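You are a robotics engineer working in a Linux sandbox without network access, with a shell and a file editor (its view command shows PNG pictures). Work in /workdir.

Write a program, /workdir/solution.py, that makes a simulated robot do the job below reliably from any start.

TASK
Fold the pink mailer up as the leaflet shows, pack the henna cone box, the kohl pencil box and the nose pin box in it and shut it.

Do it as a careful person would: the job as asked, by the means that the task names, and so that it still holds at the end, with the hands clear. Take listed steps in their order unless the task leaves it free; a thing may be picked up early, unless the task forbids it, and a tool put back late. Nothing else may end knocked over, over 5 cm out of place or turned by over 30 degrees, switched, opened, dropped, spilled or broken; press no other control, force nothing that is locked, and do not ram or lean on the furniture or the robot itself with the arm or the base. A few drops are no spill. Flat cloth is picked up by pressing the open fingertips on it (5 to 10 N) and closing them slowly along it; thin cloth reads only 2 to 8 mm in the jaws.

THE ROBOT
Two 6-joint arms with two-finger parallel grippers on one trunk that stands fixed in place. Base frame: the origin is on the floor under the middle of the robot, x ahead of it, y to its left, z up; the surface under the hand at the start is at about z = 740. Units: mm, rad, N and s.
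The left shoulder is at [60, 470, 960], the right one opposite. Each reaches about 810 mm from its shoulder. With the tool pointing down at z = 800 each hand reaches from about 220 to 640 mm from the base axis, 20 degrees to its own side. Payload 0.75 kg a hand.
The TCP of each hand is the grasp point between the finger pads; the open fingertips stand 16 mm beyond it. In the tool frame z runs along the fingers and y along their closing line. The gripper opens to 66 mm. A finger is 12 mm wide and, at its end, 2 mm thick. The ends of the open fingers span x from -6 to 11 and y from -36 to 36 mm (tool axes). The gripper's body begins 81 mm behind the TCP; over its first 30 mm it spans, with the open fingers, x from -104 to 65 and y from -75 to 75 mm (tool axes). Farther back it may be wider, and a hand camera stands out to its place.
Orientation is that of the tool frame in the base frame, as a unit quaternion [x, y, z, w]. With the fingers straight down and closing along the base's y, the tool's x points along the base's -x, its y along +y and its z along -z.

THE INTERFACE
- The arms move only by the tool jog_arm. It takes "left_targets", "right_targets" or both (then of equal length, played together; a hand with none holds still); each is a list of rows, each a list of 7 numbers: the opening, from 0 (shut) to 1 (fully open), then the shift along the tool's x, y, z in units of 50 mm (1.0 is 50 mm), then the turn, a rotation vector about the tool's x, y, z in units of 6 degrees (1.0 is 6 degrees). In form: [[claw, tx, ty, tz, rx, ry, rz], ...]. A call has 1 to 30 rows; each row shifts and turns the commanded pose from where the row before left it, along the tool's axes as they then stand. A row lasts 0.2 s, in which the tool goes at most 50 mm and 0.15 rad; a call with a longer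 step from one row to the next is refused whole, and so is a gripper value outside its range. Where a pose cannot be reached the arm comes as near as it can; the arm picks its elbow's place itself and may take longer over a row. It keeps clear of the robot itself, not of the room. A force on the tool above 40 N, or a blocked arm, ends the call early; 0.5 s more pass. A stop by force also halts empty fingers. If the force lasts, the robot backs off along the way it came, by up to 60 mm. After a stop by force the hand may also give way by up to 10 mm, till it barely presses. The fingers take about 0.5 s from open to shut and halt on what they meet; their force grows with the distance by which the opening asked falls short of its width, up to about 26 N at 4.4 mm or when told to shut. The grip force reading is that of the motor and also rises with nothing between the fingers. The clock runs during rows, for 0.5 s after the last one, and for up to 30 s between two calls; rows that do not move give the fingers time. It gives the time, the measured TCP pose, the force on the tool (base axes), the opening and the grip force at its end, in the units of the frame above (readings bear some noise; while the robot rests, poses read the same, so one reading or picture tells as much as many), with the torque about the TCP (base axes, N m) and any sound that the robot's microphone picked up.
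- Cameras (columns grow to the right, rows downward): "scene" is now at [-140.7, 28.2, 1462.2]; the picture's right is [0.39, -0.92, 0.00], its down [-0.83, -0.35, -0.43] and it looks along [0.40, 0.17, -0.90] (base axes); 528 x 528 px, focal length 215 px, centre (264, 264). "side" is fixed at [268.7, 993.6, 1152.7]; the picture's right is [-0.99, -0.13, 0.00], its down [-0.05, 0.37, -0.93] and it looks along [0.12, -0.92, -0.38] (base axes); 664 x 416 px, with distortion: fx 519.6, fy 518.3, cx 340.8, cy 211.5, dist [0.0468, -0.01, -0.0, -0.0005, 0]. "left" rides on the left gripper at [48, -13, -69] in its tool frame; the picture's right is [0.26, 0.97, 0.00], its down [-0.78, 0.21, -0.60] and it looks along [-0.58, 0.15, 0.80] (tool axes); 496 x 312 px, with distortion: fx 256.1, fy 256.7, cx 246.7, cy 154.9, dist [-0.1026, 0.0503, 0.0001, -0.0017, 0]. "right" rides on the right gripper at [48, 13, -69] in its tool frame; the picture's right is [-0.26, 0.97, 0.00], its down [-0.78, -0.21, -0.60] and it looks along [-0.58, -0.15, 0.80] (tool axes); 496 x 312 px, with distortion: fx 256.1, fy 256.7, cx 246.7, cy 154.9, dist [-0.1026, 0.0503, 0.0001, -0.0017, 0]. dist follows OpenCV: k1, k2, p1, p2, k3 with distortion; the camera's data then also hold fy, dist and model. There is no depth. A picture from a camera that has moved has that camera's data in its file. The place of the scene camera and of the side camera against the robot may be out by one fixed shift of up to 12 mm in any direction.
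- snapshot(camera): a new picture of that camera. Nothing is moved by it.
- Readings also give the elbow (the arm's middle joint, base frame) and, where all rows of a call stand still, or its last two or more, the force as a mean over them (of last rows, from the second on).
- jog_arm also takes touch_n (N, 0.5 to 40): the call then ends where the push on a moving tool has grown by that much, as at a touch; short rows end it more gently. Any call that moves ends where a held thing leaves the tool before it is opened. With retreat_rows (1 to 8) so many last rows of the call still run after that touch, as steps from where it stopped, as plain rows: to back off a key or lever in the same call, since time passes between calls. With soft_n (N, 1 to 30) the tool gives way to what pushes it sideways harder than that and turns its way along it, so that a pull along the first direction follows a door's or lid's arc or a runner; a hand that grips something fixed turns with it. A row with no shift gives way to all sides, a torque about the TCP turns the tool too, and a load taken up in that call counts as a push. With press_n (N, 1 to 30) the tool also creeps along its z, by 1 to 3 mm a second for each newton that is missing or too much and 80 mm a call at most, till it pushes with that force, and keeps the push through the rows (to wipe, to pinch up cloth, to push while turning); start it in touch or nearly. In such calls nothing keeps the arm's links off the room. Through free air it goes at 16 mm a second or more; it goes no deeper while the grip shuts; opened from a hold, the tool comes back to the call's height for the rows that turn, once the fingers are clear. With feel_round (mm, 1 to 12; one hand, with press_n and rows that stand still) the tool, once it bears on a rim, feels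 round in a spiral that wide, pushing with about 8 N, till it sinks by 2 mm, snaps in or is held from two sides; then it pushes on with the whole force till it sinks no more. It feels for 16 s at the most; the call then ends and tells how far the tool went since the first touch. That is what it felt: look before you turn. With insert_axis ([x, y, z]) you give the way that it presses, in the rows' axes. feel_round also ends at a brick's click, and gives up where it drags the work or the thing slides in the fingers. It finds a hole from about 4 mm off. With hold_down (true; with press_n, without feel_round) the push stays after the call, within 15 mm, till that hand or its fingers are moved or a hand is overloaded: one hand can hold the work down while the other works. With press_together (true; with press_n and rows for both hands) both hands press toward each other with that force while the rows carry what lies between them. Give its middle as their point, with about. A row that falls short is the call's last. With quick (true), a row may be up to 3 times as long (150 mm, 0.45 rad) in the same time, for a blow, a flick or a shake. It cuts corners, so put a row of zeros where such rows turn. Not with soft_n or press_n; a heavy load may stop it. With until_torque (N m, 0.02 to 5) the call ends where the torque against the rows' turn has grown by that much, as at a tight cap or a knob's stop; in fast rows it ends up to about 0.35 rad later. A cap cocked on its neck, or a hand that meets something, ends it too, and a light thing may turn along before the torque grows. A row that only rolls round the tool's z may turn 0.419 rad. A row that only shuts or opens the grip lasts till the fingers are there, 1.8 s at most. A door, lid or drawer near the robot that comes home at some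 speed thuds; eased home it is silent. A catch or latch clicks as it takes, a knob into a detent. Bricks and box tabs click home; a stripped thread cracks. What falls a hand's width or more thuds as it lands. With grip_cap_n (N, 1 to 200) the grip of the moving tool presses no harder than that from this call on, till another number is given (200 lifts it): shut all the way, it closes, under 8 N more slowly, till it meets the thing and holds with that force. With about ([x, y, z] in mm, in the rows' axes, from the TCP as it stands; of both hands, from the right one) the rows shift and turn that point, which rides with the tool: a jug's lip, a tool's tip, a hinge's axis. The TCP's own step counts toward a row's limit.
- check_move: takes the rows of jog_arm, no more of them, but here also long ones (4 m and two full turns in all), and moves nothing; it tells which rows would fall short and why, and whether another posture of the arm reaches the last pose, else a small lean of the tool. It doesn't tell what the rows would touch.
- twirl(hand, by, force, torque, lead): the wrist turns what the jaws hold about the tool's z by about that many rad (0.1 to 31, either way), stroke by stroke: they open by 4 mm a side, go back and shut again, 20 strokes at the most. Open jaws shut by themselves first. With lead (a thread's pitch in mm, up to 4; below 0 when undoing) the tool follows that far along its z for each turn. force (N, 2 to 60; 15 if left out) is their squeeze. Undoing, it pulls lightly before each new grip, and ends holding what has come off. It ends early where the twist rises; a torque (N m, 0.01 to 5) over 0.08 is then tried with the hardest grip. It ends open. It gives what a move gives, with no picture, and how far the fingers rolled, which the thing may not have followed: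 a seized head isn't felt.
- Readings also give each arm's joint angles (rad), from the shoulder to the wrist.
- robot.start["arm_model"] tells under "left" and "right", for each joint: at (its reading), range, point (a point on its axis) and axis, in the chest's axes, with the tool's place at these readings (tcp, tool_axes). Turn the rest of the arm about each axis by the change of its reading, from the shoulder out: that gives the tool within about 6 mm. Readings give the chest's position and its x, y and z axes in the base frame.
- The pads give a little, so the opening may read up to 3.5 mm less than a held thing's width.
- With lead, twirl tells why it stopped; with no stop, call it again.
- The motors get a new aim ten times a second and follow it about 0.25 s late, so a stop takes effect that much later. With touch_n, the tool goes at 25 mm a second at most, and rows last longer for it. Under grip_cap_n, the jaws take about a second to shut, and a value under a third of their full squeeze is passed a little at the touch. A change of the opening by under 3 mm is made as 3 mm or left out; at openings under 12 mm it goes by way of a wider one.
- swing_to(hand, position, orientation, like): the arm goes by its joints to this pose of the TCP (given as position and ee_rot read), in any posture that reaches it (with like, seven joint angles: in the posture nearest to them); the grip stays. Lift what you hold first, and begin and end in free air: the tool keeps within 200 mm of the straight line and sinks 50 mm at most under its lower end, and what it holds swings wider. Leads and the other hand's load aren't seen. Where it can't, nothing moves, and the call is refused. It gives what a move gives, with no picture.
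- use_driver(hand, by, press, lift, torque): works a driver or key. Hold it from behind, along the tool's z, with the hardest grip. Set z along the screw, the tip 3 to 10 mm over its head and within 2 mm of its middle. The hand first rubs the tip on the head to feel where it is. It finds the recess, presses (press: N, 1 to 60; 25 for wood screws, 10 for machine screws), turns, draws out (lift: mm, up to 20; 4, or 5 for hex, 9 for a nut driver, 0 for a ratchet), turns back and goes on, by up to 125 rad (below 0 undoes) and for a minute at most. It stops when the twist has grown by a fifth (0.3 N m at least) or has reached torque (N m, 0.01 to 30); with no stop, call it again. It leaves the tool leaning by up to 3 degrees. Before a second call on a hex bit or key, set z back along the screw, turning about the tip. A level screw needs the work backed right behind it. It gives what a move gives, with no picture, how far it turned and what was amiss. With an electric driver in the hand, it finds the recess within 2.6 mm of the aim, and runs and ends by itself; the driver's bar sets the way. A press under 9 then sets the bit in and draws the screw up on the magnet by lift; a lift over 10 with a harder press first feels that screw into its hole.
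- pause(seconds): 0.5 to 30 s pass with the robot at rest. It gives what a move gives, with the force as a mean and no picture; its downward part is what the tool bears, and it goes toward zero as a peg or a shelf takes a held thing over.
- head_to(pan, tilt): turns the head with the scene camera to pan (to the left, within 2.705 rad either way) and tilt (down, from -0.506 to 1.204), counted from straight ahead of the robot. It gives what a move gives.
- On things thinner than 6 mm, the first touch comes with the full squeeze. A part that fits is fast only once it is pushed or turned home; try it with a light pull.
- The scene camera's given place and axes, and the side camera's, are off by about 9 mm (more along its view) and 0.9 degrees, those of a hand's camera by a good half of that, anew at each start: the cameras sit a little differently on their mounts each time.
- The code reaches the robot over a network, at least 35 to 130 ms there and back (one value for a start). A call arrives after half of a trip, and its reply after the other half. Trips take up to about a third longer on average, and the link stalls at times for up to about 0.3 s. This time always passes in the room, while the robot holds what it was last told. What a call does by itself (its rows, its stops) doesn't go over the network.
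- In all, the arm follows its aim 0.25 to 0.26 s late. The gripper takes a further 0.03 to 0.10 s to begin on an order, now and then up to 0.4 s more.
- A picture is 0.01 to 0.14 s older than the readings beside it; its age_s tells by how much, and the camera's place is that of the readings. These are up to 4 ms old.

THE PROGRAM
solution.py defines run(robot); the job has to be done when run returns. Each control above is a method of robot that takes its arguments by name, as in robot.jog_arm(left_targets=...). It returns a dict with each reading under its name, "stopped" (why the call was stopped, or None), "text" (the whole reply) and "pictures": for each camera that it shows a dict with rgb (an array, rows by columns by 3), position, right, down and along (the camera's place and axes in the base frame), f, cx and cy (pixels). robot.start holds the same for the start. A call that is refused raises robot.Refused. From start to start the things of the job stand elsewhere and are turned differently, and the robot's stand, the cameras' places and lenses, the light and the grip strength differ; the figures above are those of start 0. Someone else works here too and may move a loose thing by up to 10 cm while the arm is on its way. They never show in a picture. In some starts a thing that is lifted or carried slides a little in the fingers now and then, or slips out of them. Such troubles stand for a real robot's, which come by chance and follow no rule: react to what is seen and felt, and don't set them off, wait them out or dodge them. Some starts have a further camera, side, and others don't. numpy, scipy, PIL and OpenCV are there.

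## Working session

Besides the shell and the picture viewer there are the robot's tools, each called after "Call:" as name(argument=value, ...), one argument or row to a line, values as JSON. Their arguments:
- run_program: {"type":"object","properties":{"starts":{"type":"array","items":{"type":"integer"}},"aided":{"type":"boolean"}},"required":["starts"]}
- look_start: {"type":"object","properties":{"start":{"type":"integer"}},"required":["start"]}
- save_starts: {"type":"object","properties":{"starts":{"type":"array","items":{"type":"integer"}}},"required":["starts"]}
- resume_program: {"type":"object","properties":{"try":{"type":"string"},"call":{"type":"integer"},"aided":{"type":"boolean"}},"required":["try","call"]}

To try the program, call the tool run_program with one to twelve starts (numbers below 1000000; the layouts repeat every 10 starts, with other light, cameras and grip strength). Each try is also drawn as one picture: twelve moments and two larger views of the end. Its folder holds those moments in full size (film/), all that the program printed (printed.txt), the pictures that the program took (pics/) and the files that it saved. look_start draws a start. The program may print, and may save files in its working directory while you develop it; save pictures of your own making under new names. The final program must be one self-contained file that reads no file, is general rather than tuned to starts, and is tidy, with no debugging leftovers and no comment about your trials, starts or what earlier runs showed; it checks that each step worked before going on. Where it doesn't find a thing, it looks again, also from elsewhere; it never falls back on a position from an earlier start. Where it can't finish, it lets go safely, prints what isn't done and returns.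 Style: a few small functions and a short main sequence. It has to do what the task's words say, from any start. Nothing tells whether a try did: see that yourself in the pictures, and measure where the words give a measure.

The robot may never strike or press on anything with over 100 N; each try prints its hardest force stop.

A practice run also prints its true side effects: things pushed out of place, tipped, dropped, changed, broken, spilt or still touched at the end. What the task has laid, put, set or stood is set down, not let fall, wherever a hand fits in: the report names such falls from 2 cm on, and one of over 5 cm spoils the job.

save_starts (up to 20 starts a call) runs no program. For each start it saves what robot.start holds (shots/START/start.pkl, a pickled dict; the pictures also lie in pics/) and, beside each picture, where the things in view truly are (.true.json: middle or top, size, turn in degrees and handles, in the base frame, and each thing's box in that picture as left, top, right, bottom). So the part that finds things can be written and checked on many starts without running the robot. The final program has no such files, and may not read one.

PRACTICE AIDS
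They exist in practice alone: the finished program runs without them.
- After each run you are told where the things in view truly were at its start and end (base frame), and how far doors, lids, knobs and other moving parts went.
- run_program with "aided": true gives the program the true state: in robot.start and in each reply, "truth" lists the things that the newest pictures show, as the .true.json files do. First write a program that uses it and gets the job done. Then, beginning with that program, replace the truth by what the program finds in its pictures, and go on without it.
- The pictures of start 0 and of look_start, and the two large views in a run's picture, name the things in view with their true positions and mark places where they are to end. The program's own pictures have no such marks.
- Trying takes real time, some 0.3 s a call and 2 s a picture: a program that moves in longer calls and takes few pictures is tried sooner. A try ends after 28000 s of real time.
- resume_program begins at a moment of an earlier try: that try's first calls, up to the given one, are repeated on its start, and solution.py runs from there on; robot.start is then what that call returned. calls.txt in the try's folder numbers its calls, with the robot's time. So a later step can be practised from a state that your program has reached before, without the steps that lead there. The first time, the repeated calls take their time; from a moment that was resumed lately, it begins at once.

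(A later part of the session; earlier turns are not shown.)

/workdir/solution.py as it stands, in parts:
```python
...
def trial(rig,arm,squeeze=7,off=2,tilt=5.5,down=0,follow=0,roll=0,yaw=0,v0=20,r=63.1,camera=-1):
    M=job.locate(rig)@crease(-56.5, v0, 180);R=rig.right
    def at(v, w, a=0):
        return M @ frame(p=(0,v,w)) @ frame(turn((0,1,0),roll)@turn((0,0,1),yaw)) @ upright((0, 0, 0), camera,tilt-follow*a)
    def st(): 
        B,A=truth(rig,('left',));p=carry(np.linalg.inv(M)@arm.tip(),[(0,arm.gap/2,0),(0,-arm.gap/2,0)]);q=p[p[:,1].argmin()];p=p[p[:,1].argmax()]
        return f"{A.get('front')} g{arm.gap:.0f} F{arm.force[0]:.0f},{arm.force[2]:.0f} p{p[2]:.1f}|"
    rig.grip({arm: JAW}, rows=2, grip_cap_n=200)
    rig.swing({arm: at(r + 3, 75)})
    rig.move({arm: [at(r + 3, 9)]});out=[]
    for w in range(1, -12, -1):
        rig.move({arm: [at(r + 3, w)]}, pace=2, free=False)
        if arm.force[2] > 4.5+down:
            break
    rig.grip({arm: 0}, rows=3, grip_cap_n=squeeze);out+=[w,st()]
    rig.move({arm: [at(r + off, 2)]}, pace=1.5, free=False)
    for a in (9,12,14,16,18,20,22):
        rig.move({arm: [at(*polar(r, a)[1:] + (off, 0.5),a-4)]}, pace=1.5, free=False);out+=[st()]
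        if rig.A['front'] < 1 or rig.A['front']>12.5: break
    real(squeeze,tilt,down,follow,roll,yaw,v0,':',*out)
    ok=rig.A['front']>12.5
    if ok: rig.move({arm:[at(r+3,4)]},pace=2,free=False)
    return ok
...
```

Call:
resume_program(
  try="072_start23",
  call=176,
  aided=true,
)

```text
start 23: the program crashed; ended at 311 s after 38 calls; force stops 0; side effects: eid box is still touched; eid box back is still touched; picture: runs/075_start23/film.png
truly, at the start (base frame, mm): pink mailer middle [340.0, -124.0, 741.0], turned -73.0 degrees; henna cone box middle [592.0, 347.0, 749.0], turned 103.0 degrees; pink mailer inside top [344.0, -123.0, 743.0], turned -73.0 degrees; kohl pencil box middle [602.0, -350.0, 748.0], turned -88.0 degrees; nose pin box middle [503.0, -296.0, 749.0], turned 0.0 degrees; pink mailer right inner wall middle [400.0, -314.0, 741.0], turned to 0.0 degrees (shut 90.0, open 0.0); scrap tray middle [423.0, -470.0, 751.0], turned -90.0 degrees; pink mailer right wall top middle [389.0, -281.0, 741.0], turned to 0.0 degrees (shut 90.0, open 0.0); pierced copper dome middle [543.0, -500.0, 769.0], turned 90.0 degrees; pink mailer right outer wall middle [379.0, -248.0, 741.0], turned to -0.0 degrees (shut 90.0, open 0.0); pink mailer right back ear middle [459.0, -212.0, 741.0], turned to 0.0 degrees (shut 90.0, open 0.0); pink mailer left back ear middle [386.0, 16.0, 741.0], turned to 0.0 degrees (shut 90.0, open 0.0); pink mailer left outer wall middle [301.0, 0.0, 741.0], turned to -0.0 degrees (shut 90.0, open 0.0); pink mailer left wall top middle [290.0, 33.0, 741.0], turned to 0.0 degrees (shut 90.0, open 0.0); pink mailer left inner wall middle [280.0, 66.0, 741.0], turned to 0.0 degrees (shut 90.0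, open 0.0); pink mailer left lid wing middle [473.0, 34.0, 741.0], turned to 0.0 degrees (shut 90.0, open 0.0)
truly, at the end (base frame, mm): pink mailer middle [364.0, 14.0, 741.0], turned -90.0 degrees; henna cone box middle [592.0, 347.0, 749.0], turned 103.0 degrees; pink mailer inside top [368.0, 14.0, 743.0], turned -90.0 degrees; kohl pencil box middle [602.0, -350.0, 748.0], turned -88.0 degrees; nose pin box middle [329.0, -414.0, 749.0], turned -4.0 degrees; pink mailer back wall middle [452.0, 14.0, 741.0], turned to -0.0 degrees (shut 90.0, open 0.0); pink mailer right back ear middle [451.0, -106.0, 742.0], turned to 0.0 degrees (shut 90.0, open 0.0); pink mailer front wall middle [276.0, 13.0, 742.0], turned to 0.0 degrees (shut 90.0, open 0.0); pink mailer right outer wall middle [364.0, -116.0, 741.0], turned to 0.0 degrees (shut 90.0, open 0.0); pink mailer lid middle [538.0, 14.0, 741.0], turned to 0.0 degrees (shut 90.0, open 0.0); pink mailer right wall top middle [364.0, -151.0, 742.0], turned to 0.1 degrees (shut 90.0, open 0.0); pink mailer right lid wing middle [539.0, -97.0, 742.0], turned to 0.0 degrees (shut 90.0, open 0.0); pink mailer left front ear middle [277.0, 133.0, 742.0], turned to 0.0 degrees (shut 90.0, open 0.0); pink mailer right front ear middle [277.0, -106.0, 742.0], turned to 0.0 degrees (shut 90.0, open 0.0); pink mailer right inner wall middle [364.0, -186.0, 742.0], turned to 0.0 degrees (shut 90.0, open 0.0); pink mailer left back ear middle [450.0, 134.0, 742.0], turned to 0.0 degrees (shut 90.0, open 0.0)
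truly, parts that move: pink mailer right inner wall turns from 90 (shut) to 0 (open) degrees: 0 at the start, 0 to 0 on the way, 0 at the end; pink mailer right wall top turns from 90 (shut) to 0 (open) degrees: 0 at the start, 0 to 0.1 on the way, 0.1 at the end; pink mailer right outer wall turns from 90 (shut) to 0 (open) degrees: -0 at the start, -0 to -0 on the way, 0 at the end; pink mailer right back ear turns from 90 (shut) to 0 (open) degrees: 0 at the start, 0 to 0 on the way, 0 at the end; pink mailer left back ear turns from 90 (shut) to 0 (open) degrees: 0 at the start, 0 to 0 on the way, 0 at the end; pink mailer left outer wall turns from 90 (shut) to 0 (open) degrees: -0 at the start, -0 to -0 on the way, -0 at the end; pink mailer left wall top turns from 90 (shut) to 0 (open) degrees: 0 at the start, 0 to 0.2 on the way, 0.2 at the end; pink mailer left inner wall turns from 90 (shut) to 0 (open) degrees: 0 at the start, 0 to 0 on the way, 0 at the end
4 5.5 0 0 0 0 20 : 1 -0.0 g47 F-4,11 p0.5| 6.3 g27 F-7,-4 p6.9| 8.3 g27 F-8,-4 p10.0| 0.0 g16 F-0,-2 p20.4|
7 5.5 0 0 0 0 45 : 1 -0.0 g44 F-10,9 p0.6| 4.8 g37 F-10,-4 p5.2| 8.6 g37 F-9,-5 p10.2| 0.0 g32 F-0,-2 p20.2|
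Traceback (most recent call last):
  File "solution.py", line 31, in run
    trial(rig,rig.left,**k)
    ~~~~~^^^^^^^^^^^^^^^^^^
  File "solution.py", line 14, in trial
    rig.move({arm: [at(r + 3, 9)]});out=[]
    ~~~~~~~~^^^^^^^^^^^^^^^^^^^^^^^
  File "/workdir/core.py", line 300, in move
    self.step(rows, {arm: arm.follow(between(here[arm], there[arm], t)) for arm in ways}, min(48, 1.5 * pace))
                          ~~~~~~~~~~^^^^^^^^^^^^^^^^^^^^^^^^^^^^^^^^^^^
  File "/workdir/core.py", line 178, in follow
    raise Failed(f'the {self.name} hand cannot reach {tip[:3, 3].round()}')
core.Failed: the left hand cannot reach [278.  31. 801.]
```

```bash
cd /workdir && sed -i 's/for k in (dict(squeeze=4.*/for k in (dict(roll=-8,v0=35),dict(down=18),dict(follow=1),dict(tilt=11,v0=70)):/' solution.py
```

```text
(no output)
```

Call:
resume_program(
  try="072_start23",
  call=176,
  aided=true,
)

```text
start 23: the program ran to its end; ended at 376 s after 81 calls; force stops 0; side effects: eid box is still touched; eid box front is still touched; eid box back is still touched; picture: runs/076_start23/film.png
truly, at the start (base frame, mm): pink mailer middle [340.0, -124.0, 741.0], turned -73.0 degrees; henna cone box middle [592.0, 347.0, 749.0], turned 103.0 degrees; pink mailer inside top [344.0, -123.0, 743.0], turned -73.0 degrees; kohl pencil box middle [602.0, -350.0, 748.0], turned -88.0 degrees; nose pin box middle [503.0, -296.0, 749.0], turned 0.0 degrees; pink mailer right inner wall middle [400.0, -314.0, 741.0], turned to 0.0 degrees (shut 90.0, open 0.0); scrap tray middle [423.0, -470.0, 751.0], turned -90.0 degrees; pink mailer right wall top middle [389.0, -281.0, 741.0], turned to 0.0 degrees (shut 90.0, open 0.0); pierced copper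 dome middle [543.0, -500.0, 769.0], turned 90.0 degrees; pink mailer right outer wall middle [379.0, -248.0, 741.0], turned to -0.0 degrees (shut 90.0, open 0.0); pink mailer right back ear middle [459.0, -212.0, 741.0], turned to 0.0 degrees (shut 90.0, open 0.0); pink mailer left back ear middle [386.0, 16.0, 741.0], turned to 0.0 degrees (shut 90.0, open 0.0); pink mailer left outer wall middle [301.0, 0.0, 741.0], turned to -0.0 degrees (shut 90.0, open 0.0); pink mailer left wall top middle [290.0, 33.0, 741.0], turned to 0.0 degrees (shut 90.0, open 0.0); pink mailer left inner wall middle [280.0, 66.0, 741.0], turned to 0.0 degrees (shut 90.0, open 0.0); pink mailer left lid wing middle [473.0, 34.0, 741.0], turned to 0.0 degrees (shut 90.0, open 0.0)
truly, at the end (base frame, mm): pink mailer middle [365.0, 14.0, 741.0], turned -91.0 degrees; henna cone box middle [592.0, 347.0, 749.0], turned 103.0 degrees; pink mailer inside top [369.0, 14.0, 743.0], turned -91.0 degrees; kohl pencil box middle [602.0, -350.0, 748.0], turned -88.0 degrees; nose pin box middle [329.0, -414.0, 749.0], turned -4.0 degrees; pink mailer left front ear middle [281.0, 136.0, 745.0], turned to 0.0 degrees (shut 90.0, open 0.0); pink mailer back wall middle [453.0, 13.0, 741.0], turned to -0.0 degrees (shut 90.0, open 0.0); pink mailer front wall middle [278.0, 16.0, 745.0], turned to 6.8 degrees (shut 90.0, open 0.0); pink mailer right back ear middle [449.0, -107.0, 742.0], turned to 0.1 degrees (shut 90.0, open 0.0); pink mailer right outer wall middle [363.0, -116.0, 742.0], turned to 0.0 degrees (shut 90.0, open 0.0); pink mailer left outer wall middle [368.0, 144.0, 742.0], turned to 0.0 degrees (shut 90.0, open 0.0); pink mailer lid middle [540.0, 11.0, 742.0], turned to 0.0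 degrees (shut 90.0, open 0.0); pink mailer right wall top middle [362.0, -150.0, 742.0], turned to 0.1 degrees (shut 90.0, open 0.0); pink mailer right lid wing middle [538.0, -99.0, 742.0], turned to 0.0 degrees (shut 90.0, open 0.0); pink mailer left wall top middle [369.0, 179.0, 742.0], turned to 0.2 degrees (shut 90.0, open 0.0); pink mailer right front ear middle [276.0, -104.0, 745.0], turned to 0.0 degrees (shut 90.0, open 0.0)
truly, parts that move: pink mailer right inner wall turns from 90 (shut) to 0 (open) degrees: 0 at the start, 0 to 0 on the way, -0 at the end; pink mailer right wall top turns from 90 (shut) to 0 (open) degrees: 0 at the start, 0 to 0.1 on the way, 0.1 at the end; pink mailer right outer wall turns from 90 (shut) to 0 (open) degrees: -0 at the start, -0 to -0 on the way, 0 at the end; pink mailer right back ear turns from 90 (shut) to 0 (open) degrees: 0 at the start, 0 to 0.1 on the way, 0.1 at the end; pink mailer left back ear turns from 90 (shut) to 0 (open) degrees: 0 at the start, 0 to 0 on the way, 0 at the end; pink mailer left outer wall turns from 90 (shut) to 0 (open) degrees: -0 at the start, -0 to -0 on the way, 0 at the end; pink mailer left wall top turns from 90 (shut) to 0 (open) degrees: 0 at the start, 0 to 0.2 on the way, 0.2 at the end; pink mailer left inner wall turns from 90 (shut) to 0 (open) degrees: 0 at the start, 0 to 0 on the way, -0 at the end
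7 5.5 0 0 -8 0 35 : 1 -0.0 g36 F-8,6 p1.3| 0.2 g17 F0,-2 p14.2|
7 5.5 18 0 0 0 20 : -11 0.1 g51 F-11,22 p0.5| 8.7 g34 F-8,-4 p9.7| 11.9 g31 F-10,-5 p13.1| 12.6 g31 F-10,-5 p14.1|
7 5.5 0 1 0 0 20 : 0 0.9 g38 F-8,13 p0.4| 6.9 g34 F-12,0 p6.3| 9.4 g33 F-12,1 p9.8| 11.6 g33 F-12,-0 p12.3| 13.1 g33 F-11,1 p14.5|
7 11 0 0 0 0 70 : -1 1.1 g44 F-7,8 p1.0| 8.1 g39 F-7,-5 p8.3| 11.3 g34 F-8,-5 p12.0| 13.2 g32 F-9,-4 p14.3|
```

```bash
cd /workdir && sed -i 's/for k in (dict(roll=-8.*/for k in (dict(follow=1),dict(down=18)):/; s/(9,12,14,16,18,20,22)/(9,12,15,18,21,24,27,30)/; s/>12.5/>25/g; s/^        trial(rig,rig.left,\*\*k)/        if trial(rig,rig.left,**k): break/' solution.py
```

```text
(no output)
```

Call:
resume_program(
  try="072_start23",
  call=176,
  aided=true,
)

```text
start 23: the program ran to its end; ended at 321 s after 45 calls; force stops 0; side effects: eid box is still touched; eid box back is still touched; picture: runs/077_start23/film.png
truly, at the start (base frame, mm): pink mailer middle [340.0, -124.0, 741.0], turned -73.0 degrees; henna cone box middle [592.0, 347.0, 749.0], turned 103.0 degrees; pink mailer inside top [344.0, -123.0, 743.0], turned -73.0 degrees; kohl pencil box middle [602.0, -350.0, 748.0], turned -88.0 degrees; nose pin box middle [503.0, -296.0, 749.0], turned 0.0 degrees; pink mailer right inner wall middle [400.0, -314.0, 741.0], turned to 0.0 degrees (shut 90.0, open 0.0); scrap tray middle [423.0, -470.0, 751.0], turned -90.0 degrees; pink mailer right wall top middle [389.0, -281.0, 741.0], turned to 0.0 degrees (shut 90.0, open 0.0); pierced copper dome middle [543.0, -500.0, 769.0], turned 90.0 degrees; pink mailer right outer wall middle [379.0, -248.0, 741.0], turned to -0.0 degrees (shut 90.0, open 0.0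); pink mailer right back ear middle [459.0, -212.0, 741.0], turned to 0.0 degrees (shut 90.0, open 0.0); pink mailer left back ear middle [386.0, 16.0, 741.0], turned to 0.0 degrees (shut 90.0, open 0.0); pink mailer left outer wall middle [301.0, 0.0, 741.0], turned to -0.0 degrees (shut 90.0, open 0.0); pink mailer left wall top middle [290.0, 33.0, 741.0], turned to 0.0 degrees (shut 90.0, open 0.0); pink mailer left inner wall middle [280.0, 66.0, 741.0], turned to 0.0 degrees (shut 90.0, open 0.0); pink mailer left lid wing middle [473.0, 34.0, 741.0], turned to 0.0 degrees (shut 90.0, open 0.0)
truly, at the end (base frame, mm): pink mailer middle [364.0, 14.0, 741.0], turned -90.0 degrees; henna cone box middle [592.0, 347.0, 749.0], turned 103.0 degrees; pink mailer inside top [368.0, 14.0, 743.0], turned -90.0 degrees; kohl pencil box middle [602.0, -350.0, 748.0], turned -88.0 degrees; nose pin box middle [329.0, -414.0, 749.0], turned -4.0 degrees; pink mailer front wall middle [276.0, 14.0, 742.0], turned to 0.0 degrees (shut 90.0, open 0.0); pink mailer back wall middle [452.0, 14.0, 741.0], turned to -0.0 degrees (shut 90.0, open 0.0); pink mailer right back ear middle [450.0, -106.0, 742.0], turned to 0.0 degrees (shut 90.0, open 0.0); pink mailer right outer wall middle [363.0, -116.0, 742.0], turned to 0.0 degrees (shut 90.0, open 0.0); pink mailer left front ear middle [277.0, 134.0, 742.0], turned to 0.0 degrees (shut 90.0, open 0.0); pink mailer lid middle [538.0, 14.0, 741.0], turned to 0.0 degrees (shut 90.0, open 0.0); pink mailer right wall top middle [363.0, -151.0, 742.0], turned to 0.1 degrees (shut 90.0, open 0.0); pink mailer right lid wing middle [538.0, -97.0, 742.0], turned to 0.0 degrees (shut 90.0, open 0.0); pink mailer left outer wall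 middle [364.0, 144.0, 742.0], turned to 0.0 degrees (shut 90.0, open 0.0); pink mailer right front ear middle [277.0, -106.0, 742.0], turned to 0.0 degrees (shut 90.0, open 0.0); pink mailer right inner wall middle [363.0, -185.0, 742.0], turned to 0.0 degrees (shut 90.0, open 0.0)
truly, parts that move: pink mailer right inner wall turns from 90 (shut) to 0 (open) degrees: 0 at the start, 0 to 0 on the way, 0 at the end; pink mailer right wall top turns from 90 (shut) to 0 (open) degrees: 0 at the start, 0 to 0.1 on the way, 0.1 at the end; pink mailer right outer wall turns from 90 (shut) to 0 (open) degrees: -0 at the start, -0 to -0 on the way, 0 at the end; pink mailer right back ear turns from 90 (shut) to 0 (open) degrees: 0 at the start, 0 to 0 on the way, 0 at the end; pink mailer left back ear turns from 90 (shut) to 0 (open) degrees: 0 at the start, 0 to 0 on the way, 0 at the end; pink mailer left outer wall turns from 90 (shut) to 0 (open) degrees: -0 at the start, -0 to -0 on the way, 0 at the end; pink mailer left wall top turns from 90 (shut) to 0 (open) degrees: 0 at the start, 0 to 0 on the way, 0 at the end; pink mailer left inner wall turns from 90 (shut) to 0 (open) degrees: 0 at the start, 0 to 0 on the way, 0 at the end
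7 5.5 0 1 0 0 20 : 0 -0.0 g38 F-10,15 p0.4| 5.6 g31 F-12,1 p7.5| 8.3 g31 F-13,0 p9.7| 10.3 g31 F-14,2 p12.3| 0.0 g16 F-3,1 p16.1|
7 5.5 18 0 0 0 20 : -8 -0.0 g42 F-13,21 p1.0| 8.8 g29 F-9,-5 p9.6| 11.0 g27 F-7,-5 p12.1| 0.0 g14 F-1,-3 p21.1|
```

```bash
cd /workdir
cat clear.py | head -50
```

```text
from dev import *
from scipy.spatial import cKDTree
def _box(x,y,z,n=6):
    g=[np.linspace(a,b,max(2,int(abs(b-a)/n)+1)) for a,b in (x,y,z)]
    P=np.stack(np.meshgrid(*g,indexing='ij'),-1);m=np.zeros(P.shape[:3],bool);m[[0,-1]]=m[:,[0,-1]]=m[:,:,[0,-1]]=True
    return P[m]
import functools
@functools.cache
def hand_points(gap,side=1):
    out={}
    for s,n in ((1,'+'),(-1,'-')):
        f=[]
        for d in np.r_[0:70:2.5]:
            for x in np.linspace(-4.6-0.358*min(d,62),5+0.208*min(d,62),3+int(d/8)):
                for y in (0,1+0.41*min(d,58)): f.append((x,s*(gap/2+y),-d))
        f=np.array(f);out['tip'+n]=f[f[:,2]>-9];out['fin'+n]=np.r_[f[f[:,2]<=-9],_box((-22,18),(s*gap/2,s*(gap/2+25)),(-88,-70))]
    out['rail']=_box((-22,16),(-76,76),(-113,-89))
    out['cam']=_box((20,61),(-13*side-12,-13*side+12),(-110,-87))
    out['d405']=_box((-119,-25),(-22,22),(-155,-112),9)
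    out['body']=_box((-32,22),(-22,22),(-235,-113),9)
    return out
def panel_dist(P,name,A):
    T=folded(name,A);Q=carry(np.linalg.inv(T),P);poly=np.array(PANELS[name][3],float)
    a,b=poly,np.roll(poly,-1,0);d=b-a
    t=np.clip(((Q[:,None,:2]-a)*d).sum(2)/(d*d).sum(1),0,1);e=np.linalg.norm(Q[:,None,:2]-a-t[...,None]*d,axis=2).min(1)
    cr=d[:,0]*(Q[:,None,1]-a[:,1])-d[:,1]*(Q[:,None,0]-a[:,0]);ins=(cr>=0).all(1)|(cr<=0).all(1)
    return np.hypot(np.where(ins,0,e),np.maximum(np.abs(Q[:,2]-1.5)-1.5,0))
from job import *
_st=pickle.load(open('/workdir/shots/16/start.pkl','rb'))
ARMS={1:Arm('left',_st),-1:Arm('right',_st)}
W={1:1,-1:1}
def check(hands,A,B=HOME,skip=(),lim=10,q={}):
    """hands: {side:(tip frame in base, gap)} -> {what:clearance}"""
    out={};pts={}
    for s,(T,gap) in hands.items():
        n='LR'[s<0];arm=ARMS[s];hp={k:carry(T,v) for k,v in hand_points(gap,s).items()};pts[s]=np.concatenate(list(hp.values()))
        j=arm.solve(T,q[s]) if q.get(s) is not None else arm.solve(T,arm.zero,anew=W[s])
        if j is None: out[n+' IK']=-99
        else:
            if q.get(s) is not None and np.abs(j-q[s]).max()>0.6: out[n+' jump']=-np.abs(j-q[s]).max()
            if abs(j[4])<0.2: out[n+' sing']=abs(j[4])
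        q[s]=j
        for k,P in hp.items():
            Q=carry(np.linalg.inv(B),P)
            if k[:3] not in('tip','fin'): out[f'{n}{k}/table']=Q[:,2].min()
            elif Q[:,2].min()<0: out[f'{n}{k}/table']=Q[:,2].min()
            out[f'{n}{k}/plate']=np.hypot(np.maximum(P[:,0]-165,0),np.maximum(P[:,2]-835,0)).min()-12
            for name in PANELS:
                if np.linalg.norm(Q.mean(0)-carry(folded(name,A),(*np.mean(PANELS[name][3],0),0)))>210: continue
                key=f'{n}{k}/{short(name)}'
```

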